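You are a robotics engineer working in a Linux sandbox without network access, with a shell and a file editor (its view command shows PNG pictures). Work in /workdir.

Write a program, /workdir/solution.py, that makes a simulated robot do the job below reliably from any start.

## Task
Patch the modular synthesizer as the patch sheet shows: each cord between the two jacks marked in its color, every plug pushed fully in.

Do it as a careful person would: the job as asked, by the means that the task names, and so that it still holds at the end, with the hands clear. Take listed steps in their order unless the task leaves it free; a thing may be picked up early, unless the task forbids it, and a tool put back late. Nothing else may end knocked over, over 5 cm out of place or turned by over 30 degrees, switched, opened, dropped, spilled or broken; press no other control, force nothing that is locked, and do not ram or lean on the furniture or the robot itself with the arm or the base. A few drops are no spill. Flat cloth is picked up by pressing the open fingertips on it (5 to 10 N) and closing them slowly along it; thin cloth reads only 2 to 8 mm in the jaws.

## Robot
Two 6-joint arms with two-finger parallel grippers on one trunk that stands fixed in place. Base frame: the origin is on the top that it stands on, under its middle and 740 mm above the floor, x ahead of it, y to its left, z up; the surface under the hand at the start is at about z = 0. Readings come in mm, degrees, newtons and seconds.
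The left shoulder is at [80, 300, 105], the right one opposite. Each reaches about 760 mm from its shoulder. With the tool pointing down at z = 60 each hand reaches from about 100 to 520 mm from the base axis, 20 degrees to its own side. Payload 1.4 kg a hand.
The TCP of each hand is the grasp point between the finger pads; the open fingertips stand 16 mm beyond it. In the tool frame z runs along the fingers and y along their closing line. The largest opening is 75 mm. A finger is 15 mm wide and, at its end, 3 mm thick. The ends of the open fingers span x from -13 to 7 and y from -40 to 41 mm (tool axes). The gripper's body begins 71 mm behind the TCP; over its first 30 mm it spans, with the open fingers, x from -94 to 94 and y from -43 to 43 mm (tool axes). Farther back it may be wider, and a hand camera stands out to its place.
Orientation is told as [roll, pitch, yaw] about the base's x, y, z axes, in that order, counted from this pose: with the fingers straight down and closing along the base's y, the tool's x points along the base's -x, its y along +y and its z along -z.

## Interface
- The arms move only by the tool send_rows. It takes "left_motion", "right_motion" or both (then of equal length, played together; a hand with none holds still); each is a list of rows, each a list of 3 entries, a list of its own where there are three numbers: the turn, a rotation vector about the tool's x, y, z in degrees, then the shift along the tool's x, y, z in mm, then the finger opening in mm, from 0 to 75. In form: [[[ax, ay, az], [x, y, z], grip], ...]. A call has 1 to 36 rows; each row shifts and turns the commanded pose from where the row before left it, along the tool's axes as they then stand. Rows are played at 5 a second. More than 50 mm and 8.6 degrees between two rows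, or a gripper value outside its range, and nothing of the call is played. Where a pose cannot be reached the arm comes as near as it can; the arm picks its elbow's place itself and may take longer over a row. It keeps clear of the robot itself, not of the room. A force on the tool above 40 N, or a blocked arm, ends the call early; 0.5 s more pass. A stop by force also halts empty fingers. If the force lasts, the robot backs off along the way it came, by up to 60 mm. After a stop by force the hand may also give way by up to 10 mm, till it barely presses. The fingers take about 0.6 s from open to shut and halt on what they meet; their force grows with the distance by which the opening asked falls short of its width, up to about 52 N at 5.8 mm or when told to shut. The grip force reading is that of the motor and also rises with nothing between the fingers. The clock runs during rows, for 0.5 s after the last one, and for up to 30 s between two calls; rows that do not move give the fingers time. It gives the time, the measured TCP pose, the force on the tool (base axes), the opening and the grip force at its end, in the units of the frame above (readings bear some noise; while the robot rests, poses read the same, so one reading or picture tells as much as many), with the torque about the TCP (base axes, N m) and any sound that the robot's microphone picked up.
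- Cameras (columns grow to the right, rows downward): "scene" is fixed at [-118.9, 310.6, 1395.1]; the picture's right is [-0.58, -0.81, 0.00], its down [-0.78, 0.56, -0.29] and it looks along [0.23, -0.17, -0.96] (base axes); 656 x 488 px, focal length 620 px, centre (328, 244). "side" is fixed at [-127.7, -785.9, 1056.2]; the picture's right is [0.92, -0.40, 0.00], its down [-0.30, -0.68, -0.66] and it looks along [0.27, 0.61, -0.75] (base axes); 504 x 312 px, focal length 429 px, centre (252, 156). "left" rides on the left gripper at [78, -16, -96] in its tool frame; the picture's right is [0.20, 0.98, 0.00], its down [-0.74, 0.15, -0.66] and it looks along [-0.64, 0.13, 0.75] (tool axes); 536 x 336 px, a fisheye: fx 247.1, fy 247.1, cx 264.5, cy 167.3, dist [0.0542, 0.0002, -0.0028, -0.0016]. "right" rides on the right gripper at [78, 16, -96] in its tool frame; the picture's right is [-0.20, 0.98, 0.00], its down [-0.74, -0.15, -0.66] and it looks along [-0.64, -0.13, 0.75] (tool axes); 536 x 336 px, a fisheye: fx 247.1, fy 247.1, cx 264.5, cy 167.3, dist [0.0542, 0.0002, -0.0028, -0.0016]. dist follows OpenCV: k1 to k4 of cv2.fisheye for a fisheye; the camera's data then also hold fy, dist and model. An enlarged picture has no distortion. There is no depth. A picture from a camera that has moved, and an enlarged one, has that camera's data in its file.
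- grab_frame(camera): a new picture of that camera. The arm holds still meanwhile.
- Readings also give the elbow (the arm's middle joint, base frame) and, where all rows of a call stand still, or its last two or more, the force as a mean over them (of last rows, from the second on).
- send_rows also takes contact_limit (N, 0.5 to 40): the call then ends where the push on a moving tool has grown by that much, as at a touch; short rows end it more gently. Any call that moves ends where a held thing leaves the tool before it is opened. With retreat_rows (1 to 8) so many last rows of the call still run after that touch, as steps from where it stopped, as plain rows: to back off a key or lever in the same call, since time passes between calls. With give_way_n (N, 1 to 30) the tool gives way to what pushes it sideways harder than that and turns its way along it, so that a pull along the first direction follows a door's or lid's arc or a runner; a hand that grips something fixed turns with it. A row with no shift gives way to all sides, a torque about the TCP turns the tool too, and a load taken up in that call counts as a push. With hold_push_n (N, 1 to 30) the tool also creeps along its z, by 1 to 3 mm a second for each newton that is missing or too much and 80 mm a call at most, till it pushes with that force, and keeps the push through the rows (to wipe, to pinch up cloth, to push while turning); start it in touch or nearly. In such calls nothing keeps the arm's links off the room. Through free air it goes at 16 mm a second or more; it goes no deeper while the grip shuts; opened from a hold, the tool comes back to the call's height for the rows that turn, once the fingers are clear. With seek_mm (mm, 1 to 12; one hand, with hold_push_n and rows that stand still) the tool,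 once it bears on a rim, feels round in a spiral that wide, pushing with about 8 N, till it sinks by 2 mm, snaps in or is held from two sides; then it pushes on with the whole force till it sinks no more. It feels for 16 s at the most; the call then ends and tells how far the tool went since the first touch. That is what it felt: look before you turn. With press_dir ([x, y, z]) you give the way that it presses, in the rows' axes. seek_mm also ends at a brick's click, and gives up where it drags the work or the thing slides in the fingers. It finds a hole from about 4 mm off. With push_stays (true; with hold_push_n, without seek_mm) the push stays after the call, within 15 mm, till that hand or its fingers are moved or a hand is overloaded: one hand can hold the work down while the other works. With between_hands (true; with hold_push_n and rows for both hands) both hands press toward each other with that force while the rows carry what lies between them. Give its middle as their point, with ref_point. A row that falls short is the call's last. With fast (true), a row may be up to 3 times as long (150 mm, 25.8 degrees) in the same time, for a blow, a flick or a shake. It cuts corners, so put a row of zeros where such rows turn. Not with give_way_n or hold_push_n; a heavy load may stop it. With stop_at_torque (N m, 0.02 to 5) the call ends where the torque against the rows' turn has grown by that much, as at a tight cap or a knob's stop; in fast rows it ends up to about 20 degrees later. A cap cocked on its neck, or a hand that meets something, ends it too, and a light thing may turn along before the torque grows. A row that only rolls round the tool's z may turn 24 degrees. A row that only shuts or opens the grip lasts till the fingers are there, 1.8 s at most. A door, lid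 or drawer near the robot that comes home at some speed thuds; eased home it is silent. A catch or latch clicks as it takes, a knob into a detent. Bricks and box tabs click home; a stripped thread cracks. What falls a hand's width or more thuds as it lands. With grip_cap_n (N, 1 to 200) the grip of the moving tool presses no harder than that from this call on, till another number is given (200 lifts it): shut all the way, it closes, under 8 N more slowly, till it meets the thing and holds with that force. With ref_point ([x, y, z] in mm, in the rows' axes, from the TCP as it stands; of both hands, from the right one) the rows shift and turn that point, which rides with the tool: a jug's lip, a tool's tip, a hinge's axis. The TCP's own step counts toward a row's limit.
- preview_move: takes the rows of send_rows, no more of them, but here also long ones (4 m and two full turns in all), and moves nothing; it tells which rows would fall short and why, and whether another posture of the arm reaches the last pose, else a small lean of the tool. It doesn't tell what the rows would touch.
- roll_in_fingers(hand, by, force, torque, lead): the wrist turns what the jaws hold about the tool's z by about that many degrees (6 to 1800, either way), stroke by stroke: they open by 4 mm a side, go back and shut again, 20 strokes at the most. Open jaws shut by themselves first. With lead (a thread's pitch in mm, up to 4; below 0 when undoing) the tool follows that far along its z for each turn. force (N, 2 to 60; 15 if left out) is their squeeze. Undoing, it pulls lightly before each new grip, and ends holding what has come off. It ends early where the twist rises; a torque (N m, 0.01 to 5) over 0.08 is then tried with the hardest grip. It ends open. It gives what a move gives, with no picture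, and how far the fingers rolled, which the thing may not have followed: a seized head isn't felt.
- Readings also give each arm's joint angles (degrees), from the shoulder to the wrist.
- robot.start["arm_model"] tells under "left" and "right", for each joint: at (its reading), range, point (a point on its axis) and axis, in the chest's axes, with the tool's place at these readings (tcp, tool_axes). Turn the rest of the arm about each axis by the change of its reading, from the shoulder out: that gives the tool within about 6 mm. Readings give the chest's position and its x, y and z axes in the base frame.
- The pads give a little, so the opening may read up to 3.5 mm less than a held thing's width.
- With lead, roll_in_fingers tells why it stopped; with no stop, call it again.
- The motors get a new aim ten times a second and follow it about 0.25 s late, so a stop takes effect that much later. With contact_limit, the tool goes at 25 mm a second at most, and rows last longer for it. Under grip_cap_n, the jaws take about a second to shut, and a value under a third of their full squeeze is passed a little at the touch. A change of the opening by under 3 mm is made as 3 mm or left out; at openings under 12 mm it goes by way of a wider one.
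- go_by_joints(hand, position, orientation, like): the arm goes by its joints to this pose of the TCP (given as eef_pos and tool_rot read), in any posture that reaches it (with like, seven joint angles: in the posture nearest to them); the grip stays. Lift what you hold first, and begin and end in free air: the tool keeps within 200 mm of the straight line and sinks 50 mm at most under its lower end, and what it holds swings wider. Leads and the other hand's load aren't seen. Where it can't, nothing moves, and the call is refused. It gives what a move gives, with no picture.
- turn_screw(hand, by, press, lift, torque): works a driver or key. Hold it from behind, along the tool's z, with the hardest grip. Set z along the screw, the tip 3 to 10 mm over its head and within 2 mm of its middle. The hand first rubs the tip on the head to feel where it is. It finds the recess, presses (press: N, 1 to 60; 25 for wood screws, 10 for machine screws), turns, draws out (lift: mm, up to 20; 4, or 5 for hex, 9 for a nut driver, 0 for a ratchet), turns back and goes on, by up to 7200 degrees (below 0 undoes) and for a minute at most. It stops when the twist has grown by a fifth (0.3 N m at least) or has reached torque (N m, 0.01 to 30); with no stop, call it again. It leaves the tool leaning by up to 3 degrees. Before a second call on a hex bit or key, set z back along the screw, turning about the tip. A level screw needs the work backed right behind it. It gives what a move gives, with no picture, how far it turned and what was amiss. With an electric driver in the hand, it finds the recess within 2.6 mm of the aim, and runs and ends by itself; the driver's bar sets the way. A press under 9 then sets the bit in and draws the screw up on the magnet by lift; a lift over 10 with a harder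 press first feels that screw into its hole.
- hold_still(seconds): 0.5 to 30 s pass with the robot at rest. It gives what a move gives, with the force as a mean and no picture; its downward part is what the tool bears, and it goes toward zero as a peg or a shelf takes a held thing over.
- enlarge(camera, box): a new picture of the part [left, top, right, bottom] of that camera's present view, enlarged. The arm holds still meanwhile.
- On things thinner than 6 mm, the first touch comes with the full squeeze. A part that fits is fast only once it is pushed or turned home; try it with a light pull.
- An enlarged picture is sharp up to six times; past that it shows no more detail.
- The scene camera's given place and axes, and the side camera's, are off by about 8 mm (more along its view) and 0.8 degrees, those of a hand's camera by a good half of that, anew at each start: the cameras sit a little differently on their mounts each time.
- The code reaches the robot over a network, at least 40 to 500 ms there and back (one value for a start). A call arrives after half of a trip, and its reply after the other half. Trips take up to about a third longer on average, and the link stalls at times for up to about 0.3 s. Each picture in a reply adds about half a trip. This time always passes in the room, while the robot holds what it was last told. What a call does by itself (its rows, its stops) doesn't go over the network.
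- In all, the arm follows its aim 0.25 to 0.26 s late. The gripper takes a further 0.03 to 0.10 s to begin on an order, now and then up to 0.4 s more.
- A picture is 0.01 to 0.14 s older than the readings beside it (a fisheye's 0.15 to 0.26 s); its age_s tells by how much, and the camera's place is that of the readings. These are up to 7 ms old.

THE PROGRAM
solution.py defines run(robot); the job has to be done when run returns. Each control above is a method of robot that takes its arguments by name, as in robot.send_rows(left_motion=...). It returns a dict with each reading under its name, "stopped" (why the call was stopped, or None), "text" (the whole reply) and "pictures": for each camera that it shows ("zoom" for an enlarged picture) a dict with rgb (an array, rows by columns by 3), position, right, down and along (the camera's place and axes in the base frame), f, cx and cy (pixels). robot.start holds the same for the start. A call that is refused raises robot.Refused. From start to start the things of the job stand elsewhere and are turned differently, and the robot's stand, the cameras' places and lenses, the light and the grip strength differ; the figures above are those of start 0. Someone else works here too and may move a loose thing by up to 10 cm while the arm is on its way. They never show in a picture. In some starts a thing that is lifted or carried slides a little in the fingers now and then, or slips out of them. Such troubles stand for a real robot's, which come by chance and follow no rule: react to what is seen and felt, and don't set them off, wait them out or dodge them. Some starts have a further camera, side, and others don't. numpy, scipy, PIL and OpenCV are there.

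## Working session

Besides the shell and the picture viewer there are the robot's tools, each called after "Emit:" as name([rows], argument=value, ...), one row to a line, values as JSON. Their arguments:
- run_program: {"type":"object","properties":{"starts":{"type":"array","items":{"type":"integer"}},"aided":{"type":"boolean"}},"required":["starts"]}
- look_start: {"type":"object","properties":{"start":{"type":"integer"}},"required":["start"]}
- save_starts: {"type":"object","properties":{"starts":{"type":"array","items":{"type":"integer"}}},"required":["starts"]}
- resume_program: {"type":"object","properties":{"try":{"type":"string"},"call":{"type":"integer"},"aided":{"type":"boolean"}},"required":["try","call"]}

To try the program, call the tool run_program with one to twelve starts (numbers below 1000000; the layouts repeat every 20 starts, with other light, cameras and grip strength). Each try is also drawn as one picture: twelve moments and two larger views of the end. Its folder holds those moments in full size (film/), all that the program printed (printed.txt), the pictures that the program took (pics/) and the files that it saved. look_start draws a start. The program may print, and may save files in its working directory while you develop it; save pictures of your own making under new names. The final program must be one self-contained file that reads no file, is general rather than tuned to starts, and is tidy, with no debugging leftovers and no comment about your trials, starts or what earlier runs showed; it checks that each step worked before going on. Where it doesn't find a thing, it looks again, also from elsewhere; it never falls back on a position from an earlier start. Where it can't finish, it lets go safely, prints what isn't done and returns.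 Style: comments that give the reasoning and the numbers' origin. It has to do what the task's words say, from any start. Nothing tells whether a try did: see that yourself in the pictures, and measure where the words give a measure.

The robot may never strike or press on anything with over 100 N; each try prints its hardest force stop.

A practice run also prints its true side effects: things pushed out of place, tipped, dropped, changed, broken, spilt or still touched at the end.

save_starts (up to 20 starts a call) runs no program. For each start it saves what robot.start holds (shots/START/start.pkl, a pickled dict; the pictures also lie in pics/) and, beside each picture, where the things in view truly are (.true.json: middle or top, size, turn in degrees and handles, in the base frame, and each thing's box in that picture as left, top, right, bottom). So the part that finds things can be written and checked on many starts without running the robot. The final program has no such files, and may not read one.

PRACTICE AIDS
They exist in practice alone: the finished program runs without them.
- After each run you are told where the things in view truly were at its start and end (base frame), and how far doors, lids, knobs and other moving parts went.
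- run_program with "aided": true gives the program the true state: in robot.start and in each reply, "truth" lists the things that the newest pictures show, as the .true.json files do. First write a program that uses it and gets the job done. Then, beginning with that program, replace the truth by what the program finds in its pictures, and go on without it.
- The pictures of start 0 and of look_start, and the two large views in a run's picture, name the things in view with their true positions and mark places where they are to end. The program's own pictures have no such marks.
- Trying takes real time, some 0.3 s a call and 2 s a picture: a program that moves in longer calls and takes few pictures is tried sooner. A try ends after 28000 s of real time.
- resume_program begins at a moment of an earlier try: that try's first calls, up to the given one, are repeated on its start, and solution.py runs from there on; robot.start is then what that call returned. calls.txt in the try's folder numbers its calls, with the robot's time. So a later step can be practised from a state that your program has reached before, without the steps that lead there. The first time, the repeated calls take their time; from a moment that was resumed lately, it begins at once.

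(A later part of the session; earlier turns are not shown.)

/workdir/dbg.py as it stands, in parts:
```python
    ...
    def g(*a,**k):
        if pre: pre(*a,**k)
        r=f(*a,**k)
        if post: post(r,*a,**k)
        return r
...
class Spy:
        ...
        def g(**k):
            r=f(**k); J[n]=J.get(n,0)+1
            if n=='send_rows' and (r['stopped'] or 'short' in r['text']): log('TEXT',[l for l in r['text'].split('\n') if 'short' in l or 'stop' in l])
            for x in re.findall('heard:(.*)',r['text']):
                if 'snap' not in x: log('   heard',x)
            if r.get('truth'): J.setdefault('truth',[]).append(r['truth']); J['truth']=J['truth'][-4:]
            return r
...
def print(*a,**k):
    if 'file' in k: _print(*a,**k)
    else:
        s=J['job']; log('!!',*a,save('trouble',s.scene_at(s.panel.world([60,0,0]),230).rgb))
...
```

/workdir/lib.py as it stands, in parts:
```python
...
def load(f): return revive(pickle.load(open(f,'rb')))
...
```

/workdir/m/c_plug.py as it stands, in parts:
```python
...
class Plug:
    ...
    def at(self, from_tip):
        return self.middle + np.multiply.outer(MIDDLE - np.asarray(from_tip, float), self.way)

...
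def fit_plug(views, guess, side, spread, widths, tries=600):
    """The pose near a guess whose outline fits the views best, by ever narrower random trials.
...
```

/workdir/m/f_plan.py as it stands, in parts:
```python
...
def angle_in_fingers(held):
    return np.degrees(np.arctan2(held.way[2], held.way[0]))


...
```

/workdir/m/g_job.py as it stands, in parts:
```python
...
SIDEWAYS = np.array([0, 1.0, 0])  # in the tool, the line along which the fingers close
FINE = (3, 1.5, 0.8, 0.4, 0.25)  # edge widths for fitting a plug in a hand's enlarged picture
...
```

```bash
cd /workdir; cat m/c_plug.py; cat lg.sh; cat sv.py; sed -n 270,298p m/f_plan.py
```

```text
# ------------------------------------------------------------------------------------ the plugs
# A quarter-inch plug, measured from its tip: the shaft, a metal collar, the coloured barrel and
# a tapered strain relief. Collar and barrel are equally thick.

COLLAR, BARREL, MIDDLE, RELIEF, PLUG_END = 30.0, 38.5, 50.0, 61.0, 72.0
SHAFT_RADIUS, BARREL_RADIUS = 3.175, 7.0
# Each colour's range of hue, and the saturation that the beige mat itself shows in that range.
COLOURS = {'red': (-15, 11, 0.1), 'orange': (19, 35, 0.3), 'yellow': (42, 66, 0.25),
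           'green': (90, 155, 0.1), 'blue': (200, 240, 0.1), 'purple': (255, 310, 0.1)}


def colourfulness(rgb, colour):
    """How strongly each pixel shows this colour, from 0 to about 0.7."""
    low, high, floor = COLOURS[colour]
    hue, saturation, value = cv2.split(cv2.cvtColor(rgb.astype(np.float32), cv2.COLOR_RGB2HSV))
    beyond = np.abs(wrapped(hue - (low + high) / 2)) - (high - low) / 2
    saturation = saturation * value / (value + 12)  # the hue of a nearly black pixel is noise
    return np.clip(1 - beyond / 6, 0, 1) * np.maximum(saturation - floor, 0)


def tint_of(view, colour):
    if colour not in view.maps:
        view.maps[colour] = colourfulness(view.rgb, colour)
    return view.maps[colour]


@dataclass
class Plug:
    colour: str
    middle: np.ndarray  # of the barrel
    way: np.ndarray  # unit vector toward the tip
    score: float = 0.0

    def at(self, from_tip):
        return self.middle + np.multiply.outer(MIDDLE - np.asarray(from_tip, float), self.way)

    def is_like(self, other):
        return bool(self.colour == other.colour and norm(self.middle - other.middle) < 15
                    and self.way @ other.way > 0.7)

    def seen_from(self, p, R):
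        return Plug(self.colour, (self.middle - p) @ R, self.way @ R, self.score)

    def carried_by(self, p, R):
        return Plug(self.colour, p + R @ self.middle, R @ self.way, self.score)


def outline():
    """The plug's edges in pieces of five points, and whether each piece bounds the colour.

    A point is: distance from the tip, offset to the side, offset toward the camera, the same for
    an end face (whose far rim is the outline if it is turned to the camera), offset along the
    picture of the axis; then the outward direction, as to the side and along the axis.
    """
    pieces, t = [], np.linspace(0, 1, 5)

    def add(coloured, *columns):
        pieces.append((np.stack(np.broadcast_arrays(*columns), -1), coloured))

    for side in (-1, 1):
        for start in (3, 12, 21):
            add(False, start + 7 * t, side * SHAFT_RADIUS, 0, 0, 0, side, 0)
        add(False, COLLAR + 1 + 6 * t, side * BARREL_RADIUS, 0, 0, 0, side, 0)
        for start in (BARREL + 1, MIDDLE):
            add(True, start + 10 * t, side * BARREL_RADIUS, 0, 0, 0, side, 0)
        angle = side * np.radians(40 * t)
        add(False, SHAFT_RADIUS, SHAFT_RADIUS * np.sin(angle), 0, 0, SHAFT_RADIUS * np.cos(angle),
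            np.sin(angle), np.cos(angle))
        for start in (5, 35):
            angle = side * np.radians(start + 25 * t)
            add(True, BARREL, BARREL_RADIUS * np.sin(angle), BARREL_RADIUS * np.cos(angle),
                0, 0, 0, 1)
        angle = side * np.radians(42 + 22 * t)
        across, depth = BARREL_RADIUS * np.sin(angle), BARREL_RADIUS * np.cos(angle)
        add(False, COLLAR, across, 0, depth, 0, 0, 1)
        add(True, RELIEF, across, 0, -depth, 0, 0, -1)
    return np.concatenate([p for p, _ in pieces]), np.array([c for _, c in pieces])


OUTLINE, COLOURED = outline()


def outline_points(view, middles, ways):
    """The outline's points and outward directions for many poses of a plug."""
    sight = unit(middles - view.p)
    facing = np.sum(sight * ways, -1, keepdims=True)
    side = unit(np.cross(ways, sight))
    near, along = unit(facing * ways - sight), unit(ways - facing * sight)
    directions = np.stack([ways, side, near, near * np.sign(facing), along], 1)
    offsets = np.c_[MIDDLE - OUTLINE[:, 0], OUTLINE[:, 1:5]]
    return middles[:, None] + offsets @ directions, OUTLINE[:, 5:] @ np.stack([side, along], 1)


def edge_strengths(view, colour, middles, ways, width):
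    """For many poses, the contrast across each piece of the outline, width mm to either side."""
    blur = round(max(0.6, 0.6 * width * view.f / norm(middles[0] - view.p)), 1)
    if blur not in view.maps:
        # The logarithm makes an edge in the gripper's shadow count as much as one in the light.
        view.maps[blur] = cv2.GaussianBlur(np.log(view.rgb + np.float32(20)) / 3, (0, 0), blur)
    if (colour, blur) not in view.maps:
        view.maps[colour, blur] = cv2.GaussianBlur(tint_of(view, colour), (0, 0), blur)
    points, outward = outline_points(view, middles, ways)
    inside, outside = points - width * outward, points + width * outward
    step = np.dstack([view.sample(layer, inside) - view.sample(layer, outside)
                      for layer in (view.maps[colour, blur], view.maps[blur])])
    step = step * (view.sees(inside) & view.sees(outside))[..., None]
    step = step.reshape(len(middles), -1, 5, 4).mean(2)
    return np.where(COLOURED, step[..., 0], norm(step[..., 1:]))


def softened(strengths):
    """Roots keep a single strong edge from outvoting many weak ones."""
    return np.sign(strengths) * np.sqrt(np.abs(strengths) + 0.01) - 0.1


def outline_score(strengths, metal):
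    return np.average(softened(strengths), -1, np.where(COLOURED, 1, metal))


def fit_plug(views, guess, side, spread, widths, tries=600):
    """The pose near a guess whose outline fits the views best, by ever narrower random trials.

    spread is how far the guess may be off: in mm along the plug, toward side and across both,
    then in degrees toward side and across. widths go from coarse to fine.
    """
    side = unit(side - guess.way * (side @ guess.way))
    frame = np.array([guess.way, side, np.cross(guess.way, side)])
    rng, spread = np.random.default_rng(0), np.array(spread, float)
    mean, scatter = np.zeros(5), np.eye(5)
    for width in np.repeat(widths, 3):
        trials = rng.multivariate_normal(mean, scatter, tries)
        x = trials * spread
        middles, ways = guess.middle + x[:, :3] @ frame, heading(x[:, 3], x[:, 4]) @ frame
        # At a coarse width the shaft's reflections would mislead, so the colour leads there.
        scores = np.mean([outline_score(edge_strengths(view, guess.colour, middles, ways, width),
                                        0.4 if width > 1 else 1.0) for view in views], 0)
        order = np.argsort(0.004 * (trials ** 2).sum(1) - scores)[:tries // 10]
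        mean = trials[order[:tries // 30]].mean(0)
        scatter = 1.5 * np.cov(trials[order].T) + np.diag(np.minimum(
            0.25 * width * np.array([1, 1, 1, 2, 2]) / spread, 0.5) ** 2)
    best = order[:tries // 30]
    return Plug(guess.colour, middles[best].mean(0), unit(ways[best].mean(0)), scores[order[0]])


# Patches of a plug (from, to, offsets to the side) and what its colour counts there: the barrel,
# the strain relief, beside the relief, the shaft. These weights and those in likeness come from
# a logistic fit to labelled pictures.
PATCHES = [(42, 58, (-5, -2.5, 0, 2.5, 5), 9), (64, 72, (-1.5, 0, 1.5), 7), (65, 71, (-8, 8), -6),
           (6, 26, (-1.5, 1.5), -11)]


def in_sight(view, colour, points):
    """For each point, 1 if it is in the picture and no cord of another colour covers it."""
    if (colour, 'others') not in view.maps:
        others = np.max([tint_of(view, other) for other in COLOURS if other != colour], 0)
        view.maps[colour, 'others'] = np.clip((0.25 - others) / 0.1, 0, 1)
    return view.sample(view.maps[colour, 'others'], points)


def colouring(view, colour, middles, ways):
    """For many poses, how well the colour keeps to the barrel and the cord: 16 at best."""
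    axes = np.stack([ways, unit(np.cross(ways, middles - view.p))], 1)
    total, level = 0, None
    for start, end, offsets, weight in PATCHES:
        points = middles[:, None] + np.array(list(itertools.product(
            MIDDLE - np.linspace(start, end, 6), offsets))) @ axes
        tints = view.sample(tint_of(view, colour), points)
        if level is None:  # a highlight halves the barrel's own saturation
            level = 0.5 * np.percentile(tints, 85, 1)[:, None] + 0.02
        free = in_sight(view, colour, points)
        # What is covered counts a little, as if it were half coloured.
        total += weight * np.average(free * np.minimum(tints / level, 1) + (1 - free) / 2, 1,
                                     0.1 + 0.9 * free)
    return total


def likeness(view, plug):
    """The log odds that a plug is truly there: both its barrel and its metal have to show."""
    pose = plug.middle[None], plug.way[None]
    strengths = edge_strengths(view, plug.colour, *pose, 1.0)[0]
    free = in_sight(view, plug.colour, outline_points(view, *pose)[0]).reshape(-1, 5).mean(1)
    parts = [max((softened(strengths) * free)[part].sum() / (0.3 + 0.7 * free)[part].sum(), 0)
             for part in (COLOURED, ~COLOURED)]
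    return 45 * np.sqrt(np.prod(parts)) + colouring(view, plug.colour, *pose)[0] - 21


def lying_plugs(view, colour, panel):
    """What may be plugs of a colour on the mat or the panel, with their likeness as the score."""
    per_mm = view.f / norm(view.at_height(view.size / 2, MAT_TOP) - view.p)
    # A barrel is a spot of colour that is wider than the cord and narrower than the table.
    spots = cv2.GaussianBlur(tint_of(view, colour), (0, 0), 4 * per_mm)
    spots -= cv2.GaussianBlur(spots, (0, 0), 12 * per_mm)
    highest = cv2.dilate(spots, np.ones((int(14 * per_mm) | 1,) * 2))
    peaks = sorted(np.argwhere((spots == highest) & (spots > 0.01)), key=lambda p: -spots[tuple(p)])
    along, across, azimuth = np.mgrid[-4:7:4, -3:4:3, 0:360:10].reshape(3, -1)
    ways, guesses = heading(azimuth), []
    shifts = along[:, None] * ways + across[:, None] * heading(azimuth + 90)
    for row, column in peaks[:16]:
        on_top, on_mat = (view.at_height([column, row], z + BARREL_RADIUS)
                          for z in (PANEL_TOP, MAT_TOP))
        if panel.local(on_mat)[0] > MAT_BACK + 30:  # the sheet has coloured spots too
            continue
        # Near the case's edge a spot may be on top of it or down beside it.
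        inside = -panel.beside(on_top)
        for spot in [on_top] * int(inside > -2) + [on_mat] * int(inside < 8):
            middles = spot + shifts
            scores = 45 * outline_score(edge_strengths(view, colour, middles, ways, 2.5), 0.7) \
                + 0.5 * colouring(view, colour, middles, ways)
            turned = ways @ ways[scores.argmax()] < -0.7  # the other way round is tried as well
            guesses += [Plug(colour, middles[k], ways[k], scores[k])
                        for k in (scores.argmax(), np.where(turned, scores, -np.inf).argmax())]
    found = []
    for guess in sorted(guesses, key=lambda plug: -plug.score)[:5]:
        if guess.score > 8:
            plug = fit_plug([view], guess, np.cross(UP, guess.way), [3, 2, 1, 10, 10], (2, 1), 150)
            sunk = max(-panel.distance(plug.at([2, 15, 30, 45, 60])).min(), 0)  # into the case
            plug.score = likeness(view, plug) - 0.4 * sunk
            # The wooden cheeks are orange too, and as wide as a barrel.
            sight = plug.middle + np.outer(np.arange(-8, 90, 4), unit(view.p - plug.middle))
            if panel.cheeks(sight).min() > 0.5 and view.sees(plug.at([15, 68])).all():
                found.append(plug)
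    return found


def colour_share(view, plug):
    """How much of a standing plug shows its colour from above; a half if cords cover it."""
    points = plug.at([BARREL + 8, RELIEF])[:, None] + 4 * heading(np.arange(0, 360, 30))
    free = in_sight(view, plug.colour, points) > 0.5
    coloured = view.sample(tint_of(view, plug.colour), points) > 0.08
    return coloured[free].mean() if free.mean() > 0.5 else 0.5


def drawn_back(view, plug):
    """How far the barrel is seen behind this pose, along its axis; None if it isn't seen."""
    shifts = np.arange(-8, 26, 0.25)
    scores = outline_score(edge_strengths(view, plug.colour, plug.at(MIDDLE + shifts),
                                          np.tile(plug.way, (len(shifts), 1)), 0.8), 0.0)
    return shifts[scores.argmax()] if scores.max() > 0.12 else None


#!/bin/sh
# compact log: lg.sh RUN FROM TO [extra grep -v pattern]
awk -v a=${2:-0} -v b=${3:-99999} '$1>=a && $1<=b' /workdir/runs/$1/log.txt | grep -v "settle\|picked\|TEXT\|pushed 22\|^ *[0-9]*  *fit\|${4:-zzzz}" | sed -e 's/  */ /g; s/\[ /[/g; s/ real [0-9]*//; s/Trying again: //; s/ \[1, 1\]//; s/ \[1\]//; s/ w1[23]\.[0-9]//; s/pushed /p/; s/\. /  /g; s/\.\]/]/g; s/^ //; s/; the commanded.*//; s/the [a-z]* arm stopped (stopped//; s/ \[[-0-9 ]*\]$//; s/ (the readings.*//' | awk '{t=$1; $1=""; if($2=="SURVEY") printf "\n%s%s",t,$0; else printf " |%s",$0} END{print ""}'
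# sv.py RUN cols width n1 n2 ... : montage of debug pictures; n:k = k-th tile of a survey / k-th half of a two-view fit
import sys,glob,cv2,numpy as np
run,cols,w=sys.argv[1],int(sys.argv[2]),int(sys.argv[3]); ims=[]
for a in sys.argv[4:]:
    if '/' in a: run,a=a.split('/')
    n,*k=a.split(':'); f=glob.glob('/workdir/runs/%s/d%03d_*.jpg'%(run,int(n)))[0]; im=cv2.imread(f)
    if 'survey' in f and k: k=int(k[0]); h,ww=im.shape[0]//2,im.shape[1]//2; im=im[k//2*h:k//2*h+h,k%2*ww:k%2*ww+ww]
    elif 'fit' in f and im.shape[1]>1.5*im.shape[0]: k=int(k[0]) if k else 1; ww=im.shape[1]//2; im=im[:,k*ww:k*ww+ww]
    im=cv2.resize(im,(w,im.shape[0]*w//im.shape[1]),interpolation=cv2.INTER_AREA); cv2.putText(im,a,(3,14),0,.5,(0,255,255),1); ims.append(im)
ims+=[ims[0][:1]*0]*(-len(ims)%cols); rows=[]
for k in range(0,len(ims),cols):
    h=max(i.shape[0] for i in ims[k:k+cols]); rows.append(np.hstack([np.pad(i,((0,h-i.shape[0]),(0,0),(0,0))) for i in ims[k:k+cols]]))
cv2.imwrite('/workdir/v/a.png',np.vstack(rows))
                      default=99)
            if gap < 27 or self.panel.beside(line).min() < 10 or \
                    self.panel.local(line[:25])[:, 0].max() > MAT_BACK - 22:
                continue
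            covered = max(((view.sample(image, line[None]) > 0.15) & view.sees(line)).sum()
                          for view, image in zip(self.views, cords))
            # A twist in its cord rolls a plug sideways by up to 25 mm.
            rolled = line[:25] + np.multiply.outer([-25, 25], np.cross(UP, spot.way))[:, None]
            spans = np.array([cord_needed(spot, end) for end in ends])
            found.append((0.05 * spans[0] + 0.5 * shortfall(SLACK - 20, spans[0])
                          + 0.2 * np.maximum(spans[1:] - SLACK, 0).sum() + 0.03 * abs(slant)
                          + 4 * covered + shortfall(self.panel.beside(rolled).min(), 28), spot))
        return sorted(found, key=lambda pair: pair[0])

    def lookout(self, hand, point, slant=0, lean=0):
        """How to hold the camera so that it sees a point, clear of the fingers and the case.

        It is turned aside by about slant, and looks down 20 degrees less steeply than the fingers.
        """
        choices = []
        for aside, tip in itertools.product(range(-90, 91, 30), (10, 0, -15, -30)):
            R = self.panel.R @ tool_axes(180 + aside, tip)
            eye = point - 270 * R @ heading(180, 70)
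            hidden = shortfall(self.panel.distance(np.linspace(point, eye, 40)).min(), 7)
            p = eye - R @ hand.mount_p
            if self.clearance(p + gripper_points(hand, 30) @ R.T) > 55:
                choices.append(Choice(3 * hidden + 0.1 * abs(aside - slant) + 0.3 * abs(tip - lean),
                                      [(p, R)]))
        return self.cheapest(hand, choices)
```

```bash
cd /workdir; ls -d runs/022*; for r in runs/022*; do echo "== $r"; sh lg.sh ${r#runs/} | cut -c1-900; done
```

```text
runs/022_start0
runs/022_start22
runs/022_start66
== runs/022_start0
 | cal [6, 6] [235.9 66 61 ]
92 SURVEY 1 12/12 r[10 -345 -45] az184 r-12 z11 r[11 -305 -45] az183 r-9 z10 | CORD yellow 145
92 SURVEY 2 12/12 r[10 -345 -45] az184 r-11 z11 r[11 -305 -45] az184 r-13 z11 | pick l | held 5 [-3 10] 0,1 a26 s0.29 prior [-3 9] a28 | arc 1.5>6 | arc 1.5>-2 | held 6 [-7 14] 0,1 a67 s0.22 prior [-8 11] a67 | T swung top151 [12 240 -45] t90 y-106 [161 108 33] t1 y-72 | enter 8 | back -1.0 7 | p14 n2 17.2 | in az 190 | T in top140 [22 237 -45] t90 y-97 [51 155 18] t1 y-62
177 SURVEY 8 11/11 y[35 234 -45] az166 r-14 z9 | T parked top140 [22 237 -45] t90 y-97 [51 155 18] t1 y-62 9 | pick l | held 12 [-3 10] 1,0 a10 s0.29 prior [-3 9] a13 | arc 1.5>18 | arc 1.5>15 | arc 2.2>0 | held 13 [-5 12] 0,3 a68 s0.18 prior [-5 11] a69 | T swung top154 [164 -20 36] t3 y-150 [51 154 18] t1 y-64 | T j4 h95 top190 [10 -21 70] t4 y-150 [50 154 18] t1 y-64 | T j4 h120 top214 [12 -23 95] t5 y-150 [50 154 18] t1 y-64 14 | T j4 h145 top243 [9 -25 123] t7 y-151 [50 154 18] t1 y-64 | back 0.5 15 | slid 0.5 | T j5 h95 top188 [8 -64 68] t5 y-151 [50 154 18] t1 y-64 | T j5 h120 top215 [10 -66 95] t5 y-150 [50 154 18] t1 y-64 16 | T j5 h145 top241 [9 -67 121] t6 y-151 [50 154 18] t1 y-64 |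 back 0.25 17 | slid 0.25 | T j6 h95 top187 [10 -109 68] t5 y-151 [50 154 18] t1 y-64 | T j6 h120 top212 [13 -113 92] t7 y-151 [50 154 18] t1 y-64 18 | T j6 h145 top241 [13 -113 121] t7 y-151 [50 1
310 SURVEY 25 11/11 y[55 -26 7] az81 r-7 z12 | pick l | held 28 [-4 9] 1,-0 a26 s0.19 prior [-3 9] a31 | arc 1.5>11 | arc 1.5>5 | arc 1.8>-1 | held 29 [-7 11] 1,1 a68 s0.20 prior [-7 10] a67 | T swung top156 [32 308 -45] t90 y-111 [164 168 37] t2 y-74 | enter 0 | back -0.25 30 | p14 n2 17.3 | in az 200 | T in top142 [26 300 -44] t82 y-147 [4 153 19] t0 y-54
389 SURVEY 31 10/10 y[13 -35 7] az93 r-11 z11 | T parked top142 [26 300 -44] t82 y-146 [4 153 19] t0 y-54 32 | pick l | held 35 [-4 9] 1,0 a14 s0.19 prior [-3 9] a19 | arc 1.5>18 | arc 1.5>16 | arc 2.2>7 | arc 1.8>1 | arc 2.1>-1 | held 36 [-7 10] 0,-1 a66 s0.15 prior [-7 10] a67 | T swung top160 [165 21 37] t9 y-130 [4 153 19] t1 y-55 | enter 4 | back -0.5 37 | p14 n1 22.1 | in az 180 | T in top146 [-6 -3 8] t77 y-147 [4 153 19] t1 y-56 | inspect 4 | back -7.5 38 | back None 39 | back None 40
520 SURVEY 41 9/9 | T parked top143 [-6 -3 8] t77 y-147 [4 153 19] t1 y-56 42 | reach 0 | back 12.0 43 | took l [-2 6] 1,0 a67 s0.00 az 190 | enter 15 | back 0.0 44 | p14 n2 18.3 | in az 169 | p33.5 n3 30.7 snap | back 0.0 45 | SEATED 15 | inspect 4 | back None 46 | back None 47 | back None 48 | GONE 4
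625 SURVEY 49 10/10 y[21 -29 7] az83 r-9 z13 | T parked top120 [88 18 12] t103 y-34 [55 -154 6] t1 y-77 50 | pick l | held 53 [-4 8] 0,-0 a10 s0.27 prior [-3 9] a12 | arc 1.5>18 | arc 1.5>16 | arc 2.2>13 | arc 2.9>8 | arc 3.2>1 | arc 3.3>-1 | held 54 [-7 11] 0,0 a67 s0.16 prior [-8 10] a67 | enter 4 | back -0.5 55 | p14 n2 11.5 | back None 56 | GONE 4 | !! File "solution.py", line 1690, in grip_standing// raise Trouble(f'the {plug.colour} plug in {jack_name(jack)} was not gripped')//<run_path>.Trouble: the green plug in front jack 5 was not gripped// 57 | CORD blue 120
726 SURVEY 58 10/10 y[20 -22 7] az78 r-7 z10 | pick l | held 61 [-4 9] 0,0 a28 s0.22 prior [-3 9] a30 | arc 1.5>6 | arc 1.5>-1 | held 62 [-7 12] 0,0 a68 s0.21 prior [-7 10] a67 | T swung top155 [94 360 -45] t90 y-128 [159 171 35] t1 y-71 | enter 9 | back 0.0 63 | p14 n2 18.0 | in az 180 | T in top139 [83 342 -45] t90 y-154 [50 111 18] t0 y-71
809 SURVEY 64 9/9 y[19 -23 7] az74 r-10 z10 | T parked top139 [83 342 -45] t90 y-154 [50 111 18] t0 y-71 65 | pick l | held 68 [-4 10] 0,0 a30 s0.22 prior [-3 9] a28 | arc 1.5>12 | arc 1.5>6 | arc 1.7>-1 | held 69 [-7 11] -0,-1 a67 s0.18 prior [-7 10] a67 | T swung top166 [165 -42 33] t8 y-130 [50 110 18] t1 y-72 | enter 14 | back -0.25 70 | p14 n2 23.0 | in az 180 | GONE 14 | !! File "solution.py", line 1690, in grip_standing// raise Trouble(f'the {plug.colour} plug in {jack_name(jack)} was not gripped')//<run_path>.Trouble: the blue plug in back jack 7 was not gripped// 71 | inspect 15 | back 0.0 72 | !! Not done: red in front jack 1, red in back jack 3, yellow in front jack 2, yellow in back jack 5, blue in front jack 3, blue in back jack 7, purple in front jack 4, purple in front jack 7, green in front jack 5, orange in front jack 6, orange in back jack 4 73 | END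 seated 1 previews 2
== runs/022_start22
 | cal [6, 6] [206.4 179 61 ]
120 SURVEY 1 12/12 r[9 -305 -45] az180 r2 z11 r[9 -345 -45] az184 r-11 z10 | CORD yellow 120
120 SURVEY 2 12/12 r[8 -306 -45] az180 r1 z11 r[9 -345 -45] az184 r-9 z10 | pick l | held 5 [-5 9] 0,1 a31 s0.30 prior [-3 9] a30 | arc 1.5>4 | arc 1.5>-0 | held 6 [-6 11] 0,-0 a67 s0.24 prior [-7 9] a67 | T swung top159 [69 240 -45] t90 y-114 [152 108 36] t0 y-107 | enter 8 | back -1.0 7 | p14 n2 17.3 | in az 140 | T in top143 [67 239 -44] t82 y-132 [47 154 18] t0 y-147
224 SURVEY 8 11/11 y[78 232 -45] az152 r-9 z9 | T parked top143 [67 239 -44] t82 y-132 [47 154 18] t0 y-147 9 | pick l | held 12 [-2 10] 1,0 a-17 s0.27 prior [-3 9] a-13 | arc 1.5>25 | arc 1.5>21 | arc 2.2>16 | arc 2.5>13 | arc 3.1>5 | arc 3.1>2 | arc 3.7>-2 | !! arm stopped ({reply['stopped'] or 'fell short'})")//<run_path>.Trouble: in row 4 (left hand): the held thing left the tool | CORD green 145
295 SURVEY 14 11/11 y[176 -35 -45] az95 r1 z9 | pick l | held 17 [-4 9] 1,-1 a32 s0.21 prior [-3 9] a30 | arc 1.5>-0 | held 18 [-6 12] 0,-0 a64 s0.20 prior [-7 9] a63 | T swung top151 [63 297 -45] t90 y-118 [146 168 32] t3 y-101 | enter 0 | back 1.0 19 | p14 n2 17.2 | in az 129 | T in top146 [39 280 -38] t71 y-179 [1 154 19] t1 y-152
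378 SURVEY 20 10/10 y[176 -35 -45] az95 r4 z9 | T parked top146 [39 280 -38] t71 y-179 [1 154 19] t1 y-152 21 | pick l | held 24 [-3 7] 1,0 a21 s0.20 prior [-3 9] a22 | arc 1.5>16 | arc 1.5>17 | arc 2.2>15 | arc 2.9>12 | arc 3.6>7 | arc 3.9>0 | held 25 [-6 9] 0,2 a66 s0.18 prior [-6 9] a67 | T swung top150 [161 23 34] t10 y-112 [1 153 19] t1 y-152 | enter 4 | back -0.5 26 | p14 n2 8.4 | back None 27 | GONE 4 | !! File "solution.py", line 1690, in grip_standing// raise Trouble(f'the {plug.colour} plug in {jack_name(jack)} was not gripped')//<run_path>.Trouble: the green plug in front jack 5 was not gripped// 28 | CORD blue 145
487 SURVEY 29 10/10 y[176 -35 -45] az95 r-1 z9 | pick l | held 32 [-4 9] 1,-1 a32 s0.25 prior [-3 9] a31 | arc 1.5>12 | arc 1.5>4 | arc 1.3>-0 | held 33 [-6 11] -0,0 a67 s0.22 prior [-7 9] a67 | T swung top155 [101 388 -45] t90 y-136 [155 169 34] t0 y-77 | enter 9 | back -0.75 34 | p14 n2 17.4 | in az 210 | T in top141 [97 346 -45] t90 y-171 [48 111 19] t1 y-48
573 SURVEY 35 9/9 y[187 -12 -45] az100 r-7 z8 | T parked top141 [97 346 -45] t90 y-171 [48 111 19] t1 y-48 36 | pick l | held 39 [-2 9] -0,-0 a26 s0.27 prior [-3 9] a30 | arc 1.5>16 | arc 1.5>14 | arc 2.2>13 | arc 2.9>8 | arc 3.4>-1 | held 40 [-6 12] -0,2 a66 s0.23 prior [-6 11] a67 | T swung top165 [162 -62 36] t7 y-166 [48 110 19] t1 y-50 | enter 14 | back -1.5 41 | p14 n2 6.8 | p14 n2 10.9 | back 21.0 42 | GONE 14 | !! File "solution.py", line 1690, in grip_standing// raise Trouble(f'the {plug.colour} plug in {jack_name(jack)} was not gripped')//<run_path>.Trouble: the blue plug in back jack 7 was not gripped// 43 | !! Not done: red in front jack 1, red in back jack 3, yellow in front jack 2, yellow in back jack 5, blue in front jack 3, blue in back jack 7, purple in front jack 4, purple in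 front jack 7, green in front jack 5, green in back jack 8, orange in front jack 6, orange in ba
== runs/022_start66
 | cal [6, 6] [233.8 78.2 61 ]
95 SURVEY 1 12/12 r[10 -345 -45] az183 r-4 z10 r[10 -305 -45] az184 r-6 z10 | CORD yellow 120
95 SURVEY 2 12/12 r[10 -345 -45] az182 r-4 z10 r[10 -305 -45] az184 r-6 z9 | pick l | held 5 [-2 13] 0,1 a26 s0.27 prior [-3 9] a25 | arc 1.5>12 | arc 1.5>9 | arc 2.2>0 | held 6 [-4 13] 1,-2 a67 s0.17 prior [-5 12] a67 | T swung top149 [-24 269 -45] t90 y-113 [160 104 35] t6 y-77 | enter 8 | back 1.25 7 | p14 n2 6.6 | p14 n2 11.2 | back None 8 | GONE 8 | !! File "solution.py", line 1690, in grip_standing// raise Trouble(f'the {plug.colour} plug in {jack_name(jack)} was not gripped')//<run_path>.Trouble: the yellow plug in back jack 1 was not gripped// 9 | CORD green 145
202 SURVEY 10 12/12 r[11 -345 -45] az184 r-7 z10 r[11 -305 -45] az186 r-11 z10 | pick l | held 13 [-4 8] 1,-0 a28 s0.23 prior [-3 9] a26 | arc 1.5>16 | arc 1.5>13 | arc 2.2>3 | arc 1.6>-3 | held 14 [-9 11] 2,-0 a67 s0.17 prior [-10 10] a67 | T swung top158 [87 361 -45] t90 y-130 [161 166 38] t1 y-106 | enter 0 | no bearings | back 0.0 15 | p14 n2 17.7 | in az 220 | T in top142 [71 351 -45] t90 y-161 [2 152 20] t1 y-66
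288 SURVEY 16 10/11 g[76 338 -45] az108 r-2 z12 | T parked top142 [71 351 -45] t90 y-161 [2 152 20] t1 y-66 17 | pick l | held 20 [-3 9] -0,0 a27 s0.23 prior [-3 9] a27 | arc 1.5>16 | arc 1.5>16 | arc 2.2>14 | arc 2.9>10 | arc 3.4>5 | arc 3.7>-2 | held 21 [-7 15] 1,-1 a67 s0.16 prior [-8 12] a67 | T swung top156 [160 20 35] t4 y-135 [2 152 20] t1 y-67 | enter 4 | back 0.0 22 | p14 n2 5.8 | p14 n2 7.6 | p14 n2 10.2 | back None 23 | GONE 4 | !! File "solution.py", line 1690, in grip_standing// raise Trouble(f'the {plug.colour} plug in {jack_name(jack)} was not gripped')//<run_path>.Trouble: the green plug in front jack 5 was not gripped// 24 | CORD blue 145
424 SURVEY 25 11/11 g[5 -28 8] az114 r-10 z11 | pick l | held 28 [-5 10] 1,-0 a27 s0.24 prior [-3 9] a26 | arc 1.5>14 | arc 1.5>14 | arc 2.2>6 | arc 2.2>-3 | held 29 [-8 14] -0,1 a67 s0.19 prior [-10 10] a67 | T swung top155 [85 347 -45] t90 y-135 [159 131 34] t1 y-86 | enter 9 | back 8.25 30 | missed: the plug has slid in the fingers | !! "solution.py", line 2020, in g// r=f(*a,**k)// File "solution.py", line 1603, in enter// raise Missed('the plug has slid in the fingers')//<run_path>.Missed: the plug has slid in the fingers// 31 | lay left b[60 280 -45] az160 r0 | !! Not done: red in front jack 1, red in back jack 3, yellow in front jack 2, yellow in back jack 5, blue in front jack 3, blue in back jack 7, purple in front jack 4, purple in front jack 7, green in front jack 5, green in back jack 8, orange in front jack 6, orange in back jack 4 32 | END seated 0 previews 12
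```

```bash
cd /workdir; python3 sv.py 022_start0 4 400 6 13 36 69 022_start22/25 40 022_start66/6 21
```

```text
(no output)
```

View /workdir/v/a.png

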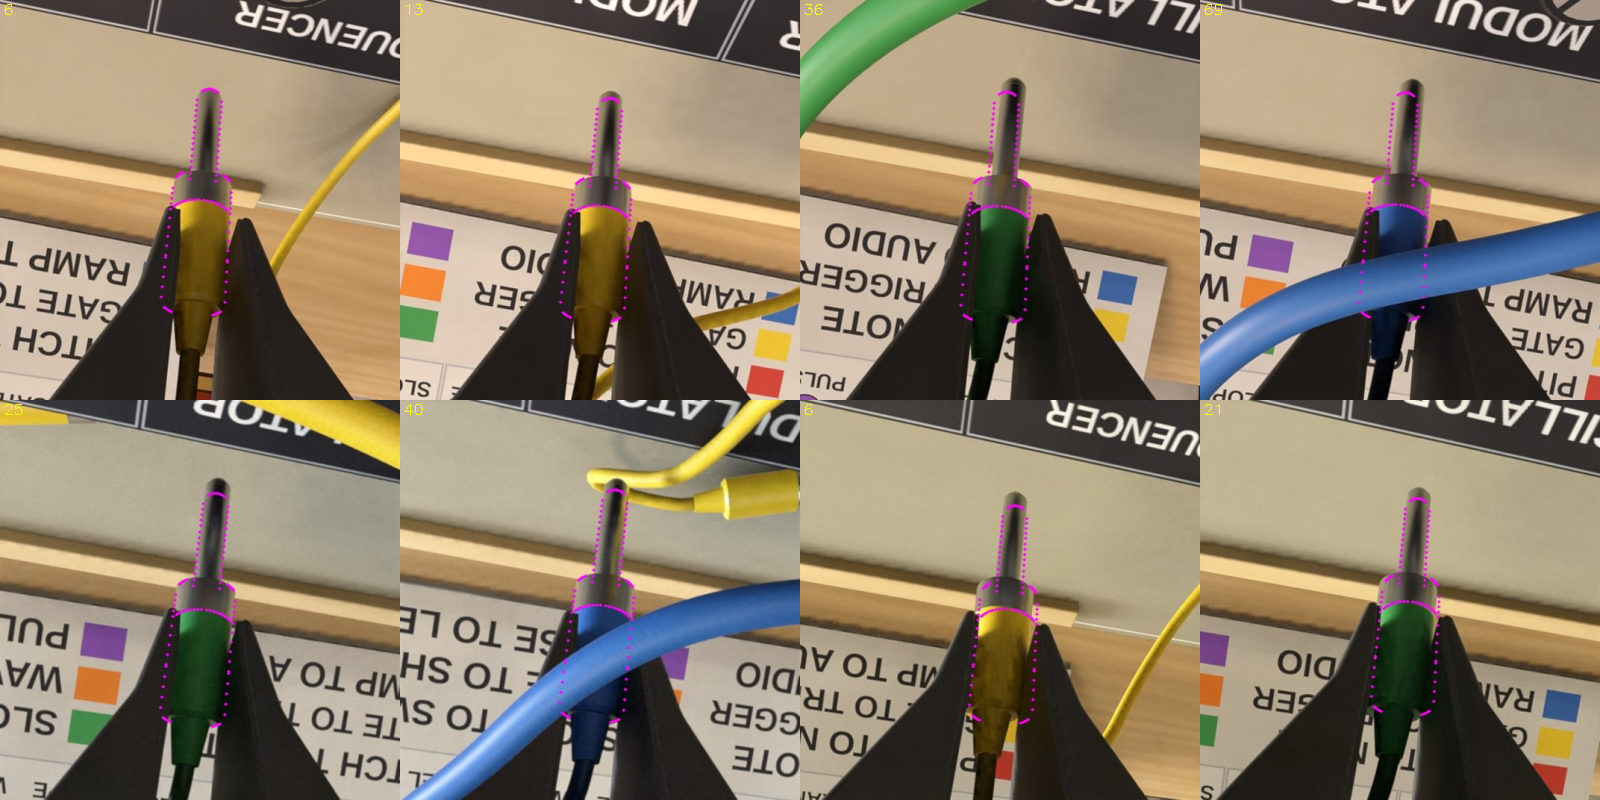

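```bash
cd /workdir; grep -n "def swing_upright" -A48 old/m_021/g_job.py | cut -c1-130; cat lib.py | head -60; ls runs | tail -30
```

```text
256:    def swing_upright(self, hand, other_end):
257-        """Turn the plug between the pads against the back wall, grip it hard and measure it."""
258-        choice = self.plan.swing(hand, self.held, other_end)
259-        if choice is None:
260-            raise Trouble('the back wall is out of reach')
261-        (p, R), *arc, clear = choice.poses
262-        toward, angle = unit(R[:, 0] * [1, 1, 0]), angle_in_fingers(self.held)
263-        if angle < UPRIGHT - 5:
264-            self.travel(hand, p - 12 * toward, R)
265-            hand.command(rest=1, grip_cap_n=LIGHT_GRIP)
266-            hand.settle(p - 3 * toward, R, 1.5)
267-            # Turning the plug takes about half the grip's force, which bends the soft wrist by
268-            # a centimetre. Push harder until the hand has truly come over the tip.
269-            force = 0.5 * LIGHT_GRIP
270-            hand.line(*arc, step=5, free=False, push=(PINCH, force * toward))
271-            p, R = arc[-1]
272-            for _ in range(3):
273-                short = (p - hand.pose()[0]) @ toward
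274-                if short < 2:
275-                    break
276-                force += 0.3 * short
277-                hand.line((p, R), step=4, free=False, push=(PINCH, force * toward))
278-            hand.line(clear, free=False)
279-            hand.command(rest=4, grip_cap_n=FULL_GRIP)
280-            self.held = Plug(self.held.colour, self.held.middle + [-4, 0, 3], HELD_UPRIGHT.way)
281-        else:
282-            self.travel(hand, *clear, grip_cap_n=FULL_GRIP)
283-        views = []
284-        for height in clear[0][2] + [16, 36]:  # here the plain mat is behind the plug
285-            hand.follow(self.straight(hand, hand.q, self.lifted(hand, *clear, height)))
286-            views.append(self.look_at_held(hand))
287-        self.measure_held(hand, views, (UPRIGHT, 45, 15))
288-
289-    def enter(self, hand, jack):
290-        """Set the upright plug into a jack, as far as it goes without force, and open the fingers."""
291-        choice = self.plan.insertion(hand, self.held, jack)
292-        if choice is None:
293-            raise Trouble(f'{jack_name(jack)} is out of reach')
294-        p, R = choice.poses[0]
295-        self.travel(hand, p + 16 * UP, R)
296-        hand.take_bearings(self.panel)
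297-        slid = drawn_back(self.look_at_held(hand), self.held) or 0
298-        if abs(slid) > 2:
299-            raise Missed('the plug has slid in the fingers')
300-        ahead, aside = unit(R[:, 0] * [1, 1, 0]), R[:, 1]
301-        if len(self.plan.standing) > 1:
302-            # Sweep cords away from the jack with the shaft, or the collar would clamp them.
303-            circle = heading(azimuth_of(ahead) + np.arange(0, 361, 45))
304-            hand.line((p + 3 * UP, R), *[(p + 2.5 * UP + 17 * way, R) for way in circle],
import glob,pickle,json,sys,time
for f in sorted(glob.glob('/workdir/m/*.py')): exec(compile(open(f).read(),f,'exec'))
np.set_printoptions(precision=1,suppress=True,linewidth=160)
def revive(o):
    if isinstance(o,dict) and 'cls' in o:
        x=object.__new__(globals()[o['cls']]); x.__dict__.update(o)
        if o['cls']=='View':
            x.maps={}
            if x.rgb.ndim<3: x.rgb=cv2.imdecode(x.rgb,1)[...,::-1].copy()
        return x
    if isinstance(o,dict): return {k:revive(v) for k,v in o.items()}
    if isinstance(o,(list,tuple)): return [revive(i) for i in o]
    return o
def load(f): return revive(pickle.load(open(f,'rb')))
def start(n): return pickle.load(open(f'/workdir/shots/{n}/start.pkl','rb'))
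def sheetof(ims,cols,w,out='/workdir/v/a.png'):
    ims=[cv2.resize(i,(w,int(i.shape[0]*w/i.shape[1])),interpolation=cv2.INTER_AREA) for i in ims]; h=max(i.shape[0] for i in ims)
    ims=[np.pad(i if i.ndim==3 else np.dstack([i]*3),((0,h-i.shape[0]),(0,0),(0,0))) for i in ims]; ims+=[ims[0]*0]*(-len(ims)%cols)
    cv2.imwrite(out,np.vstack([np.hstack(ims[k:k+cols]) for k in range(0,len(ims),cols)])[...,::-1].astype(np.uint8))
def dots(im,uv,c=(255,0,255),r=1):
    for u in np.reshape(uv,(-1,2)): cv2.circle(im,tuple(int(round(x*16)) for x in u),int(r*16),c,-1,cv2.LINE_AA,4)
    return im
def pic(f):
    j=json.load(open(f.replace('.png','.json'))); j['rgb']=cv2.imread(f)[...,::-1].copy(); return j
def run_tiles(run):
    "panel and the surveys' tiles of a run"
    fs=sorted(glob.glob('/workdir/runs/%s/pics/*.png'%run),key=lambda f:int(f.split('/')[-1].split('_')[0]))
    sc=View(pic([f for f in fs if 'scene' in f][1])); z=[]
    for f in fs:
        if 'zoom' in f and json.load(open(f.replace('.png','.json')))['position'][2]>900: z.append(f)
    pan=Panel([View(pic(f)) for f in z[:2]],*rough_panel(sc))
    z=z[3:]; return pan,[[f for f in z[k:k+4]] for k in range(0,len(z)-3,4)]
016_start0
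016_start155
016_start22
016_start88
017_start22
018_start0
019_start200
019_start202
019_start205
019_start208
019_start211
019_start213
019_start215
019_start217
020_start0
020_start11
020_start155
020_start22
020_start3
020_start45
020_start66
020_start88
021_start11
021_start155
021_start22
021_start45
021_start66
022_start0
022_start22
022_start66
```

```bash
cd /workdir; cat > t9.py <<'E'
from lib import *
cases=[('0',6,1),('0',13,3),('0',29,2),('0',36,9),('0',54,-1),('0',62,1),('0',69,8),('22',6,0),('22',18,3),('22',25,10),('22',33,0),('22',40,7),('66',6,6),('66',14,1),('66',21,4),('66',29,1)]
for r,n,t in cases:
    k=load('runs/022_start%s/k%03d_held.pkl'%(r,n)); v,g=k['views'],k['guess']
    out=[]
    for sp in ([4,1,0.5,0.7,0.8],[4,1,0.5,0.7,7],[4,1,1.5,0.7,7],[4,1,4,0.7,7]):
        f=fit_plug(v,g,SIDEWAYS,sp,FINE)
        out.append('a%.1f m%s tip%s s%.3f'%(angle_in_fingers(f),f.middle[::2],f.at(0)[::2],f.score))
    print(r,n,'t',t,'prior',g.middle[::2],'|',' | '.join(out))
E
python3 t9.py
```

```text
0 6 t 1 prior [-7.5 11.1] | a67.0 m[-6.5 13.6] tip[13.  59.6] s0.215 | a66.9 m[-6.5 13.5] tip[13.1 59.5] s0.215 | a67.0 m[-6.5 13.5] tip[13.1 59.5] s0.215 | a66.9 m[-6.6 13.7] tip[13.  59.7] s0.214
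0 13 t 3 prior [-5.5 10.6] | a68.1 m[-5.  11.5] tip[13.6 57.9] s0.164 | a65.3 m[-5.2 11.7] tip[15.7 57.2] s0.201 | a65.0 m[-5.6 12.3] tip[15.5 57.6] s0.200 | a63.9 m[-7.4 15.2] tip[14.6 60.1] s0.200
0 29 t 2 prior [-7.4 10.2] | a68.0 m[-7.  11.2] tip[11.8 57.6] s0.202 | a68.3 m[-6.9 11.2] tip[11.6 57.6] s0.203 | a68.4 m[-6.6 10.9] tip[11.8 57.3] s0.204 | a68.5 m[-6.5 10.7] tip[11.8 57.3] s0.204
0 36 t 9 prior [-7.1  9.5] | a66.3 m[-6.7 10.2] tip[13.4 55.9] s0.149 | a59.0 m[-7.  10.1] tip[18.8 52.9] s0.203 | a58.9 m[-7.2 10.5] tip[18.6 53.3] s0.204 | a56.1 m[-11.1  16.7] tip[16.8 58.1] s0.227
0 54 t -1 prior [-7.6 10. ] | a66.6 m[-7.  11.3] tip[12.8 57.2] s0.162 | a59.0 m[-7.1 11.3] tip[18.6 54.2] s0.200 | a58.5 m[-7.8 12.4] tip[18.3 55. ] s0.204 | a56.5 m[-10.6  16.8] tip[17.  58.5] s0.228
0 62 t 1 prior [-7.2  9.9] | a67.8 m[-6.5 11.6] tip[12.4 57.9] s0.215 | a68.1 m[-6.4 11.6] tip[12.2 58. ] s0.217 | a68.2 m[-6.2 11.2] tip[12.4 57.6] s0.218 | a68.4 m[-5.9 10.8] tip[12.5 57.3] s0.218
0 69 t 8 prior [-7.3 10.2] | a66.6 m[-7.  11.1] tip[12.8 57. ] s0.180 | a59.9 m[-7.1 10.9] tip[18.  54.2] s0.231 | a59.7 m[-7.3 11.3] tip[17.9 54.5] s0.231 | a57.9 m[-10.1  15.7] tip[16.5 58. ] s0.238
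22 6 t 0 prior [-7.   9.1] | a67.5 m[-6.2 11. ] tip[12.9 57.2] s0.231 | a67.8 m[-6.1 11. ] tip[12.8 57.3] s0.232 | a68.0 m[-5.7 10.5] tip[13.  56.8] s0.233 | a68.4 m[-5.   9.4] tip[13.4 55.9] s0.234
22 18 t 3 prior [-6.7  9.5] | a64.3 m[-5.7 11.7] tip[16.  56.7] s0.214 | a66.4 m[-5.6 11.7] tip[14.5 57.5] s0.228 | a66.5 m[-5.4 11.4] tip[14.6 57.3] s0.229 | a66.6 m[-5.1 11.1] tip[14.7 57. ] s0.228
22 25 t 10 prior [-6.3  9.2] | a66.5 m[-6.2  9.3] tip[13.8 55.1] s0.180 | a59.3 m[-6.3  9.1] tip[19.2 52.1] s0.200 | a59.1 m[-6.5  9.4] tip[19.1 52.3] s0.200 | a56.3 m[-10.5  15.3] tip[17.2 56.9] s0.240
22 33 t 0 prior [-6.6  9.2] | a67.1 m[-6.  10.9] tip[13.4 56.9] s0.222 | a67.2 m[-5.9 10.8] tip[13.4 56.9] s0.221 | a67.0 m[-6.3 11.2] tip[13.3 57.2] s0.225 | a66.8 m[-6.5 11.6] tip[13.1 57.6] s0.225
22 40 t 7 prior [-6.3 11.1] | a66.3 m[-5.7 12. ] tip[14.4 57.8] s0.219 | a61.0 m[-5.9 11.9] tip[18.3 55.6] s0.247 | a61.1 m[-5.8 11.8] tip[18.3 55.5] s0.247 | a61.2 m[-5.7 11.6] tip[18.4 55.4] s0.247
66 6 t 6 prior [-5.1 12.1] | a67.1 m[-4.5 12.7] tip[15.  58.8] s0.173 | a66.8 m[-4.5 12.7] tip[15.2 58.7] s0.171 | a62.9 m[-3.5 11.5] tip[19.3 56.1] s0.178 | a63.6 m[-2.4 10. ] tip[19.8 54.8] s0.185
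66 14 t 1 prior [-9.5 10.1] | a67.1 m[-9.  11.4] tip[10.4 57.5] s0.172 | a64.5 m[-9.1 11.1] tip[12.4 56.2] s0.169 | a66.4 m[-9.3 11.6] tip[10.8 57.5] s0.171 | a65.9 m[-6.9  7. ] tip[13.6 52.6] s0.167
66 21 t 4 prior [-8.  11.5] | a67.0 m[-7.  14.9] tip[12.6 61. ] s0.158 | a62.5 m[-6.8 14.8] tip[16.3 59.1] s0.171 | a60.6 m[-9.  17.7] tip[15.6 61.3] s0.220 | a59.7 m[-10.2  19.8] tip[15. 63.] s0.249
66 29 t 1 prior [-9.7 10.4] | a67.0 m[-8.2 14.3] tip[11.3 60.4] s0.198 | a67.1 m[-8.2 14.4] tip[11.3 60.4] s0.199 | a67.1 m[-7.6 12.9] tip[11.9 59. ] s0.198 | a65.1 m[-11.5  19.8] tip[ 9.6 65.2] s0.221
```

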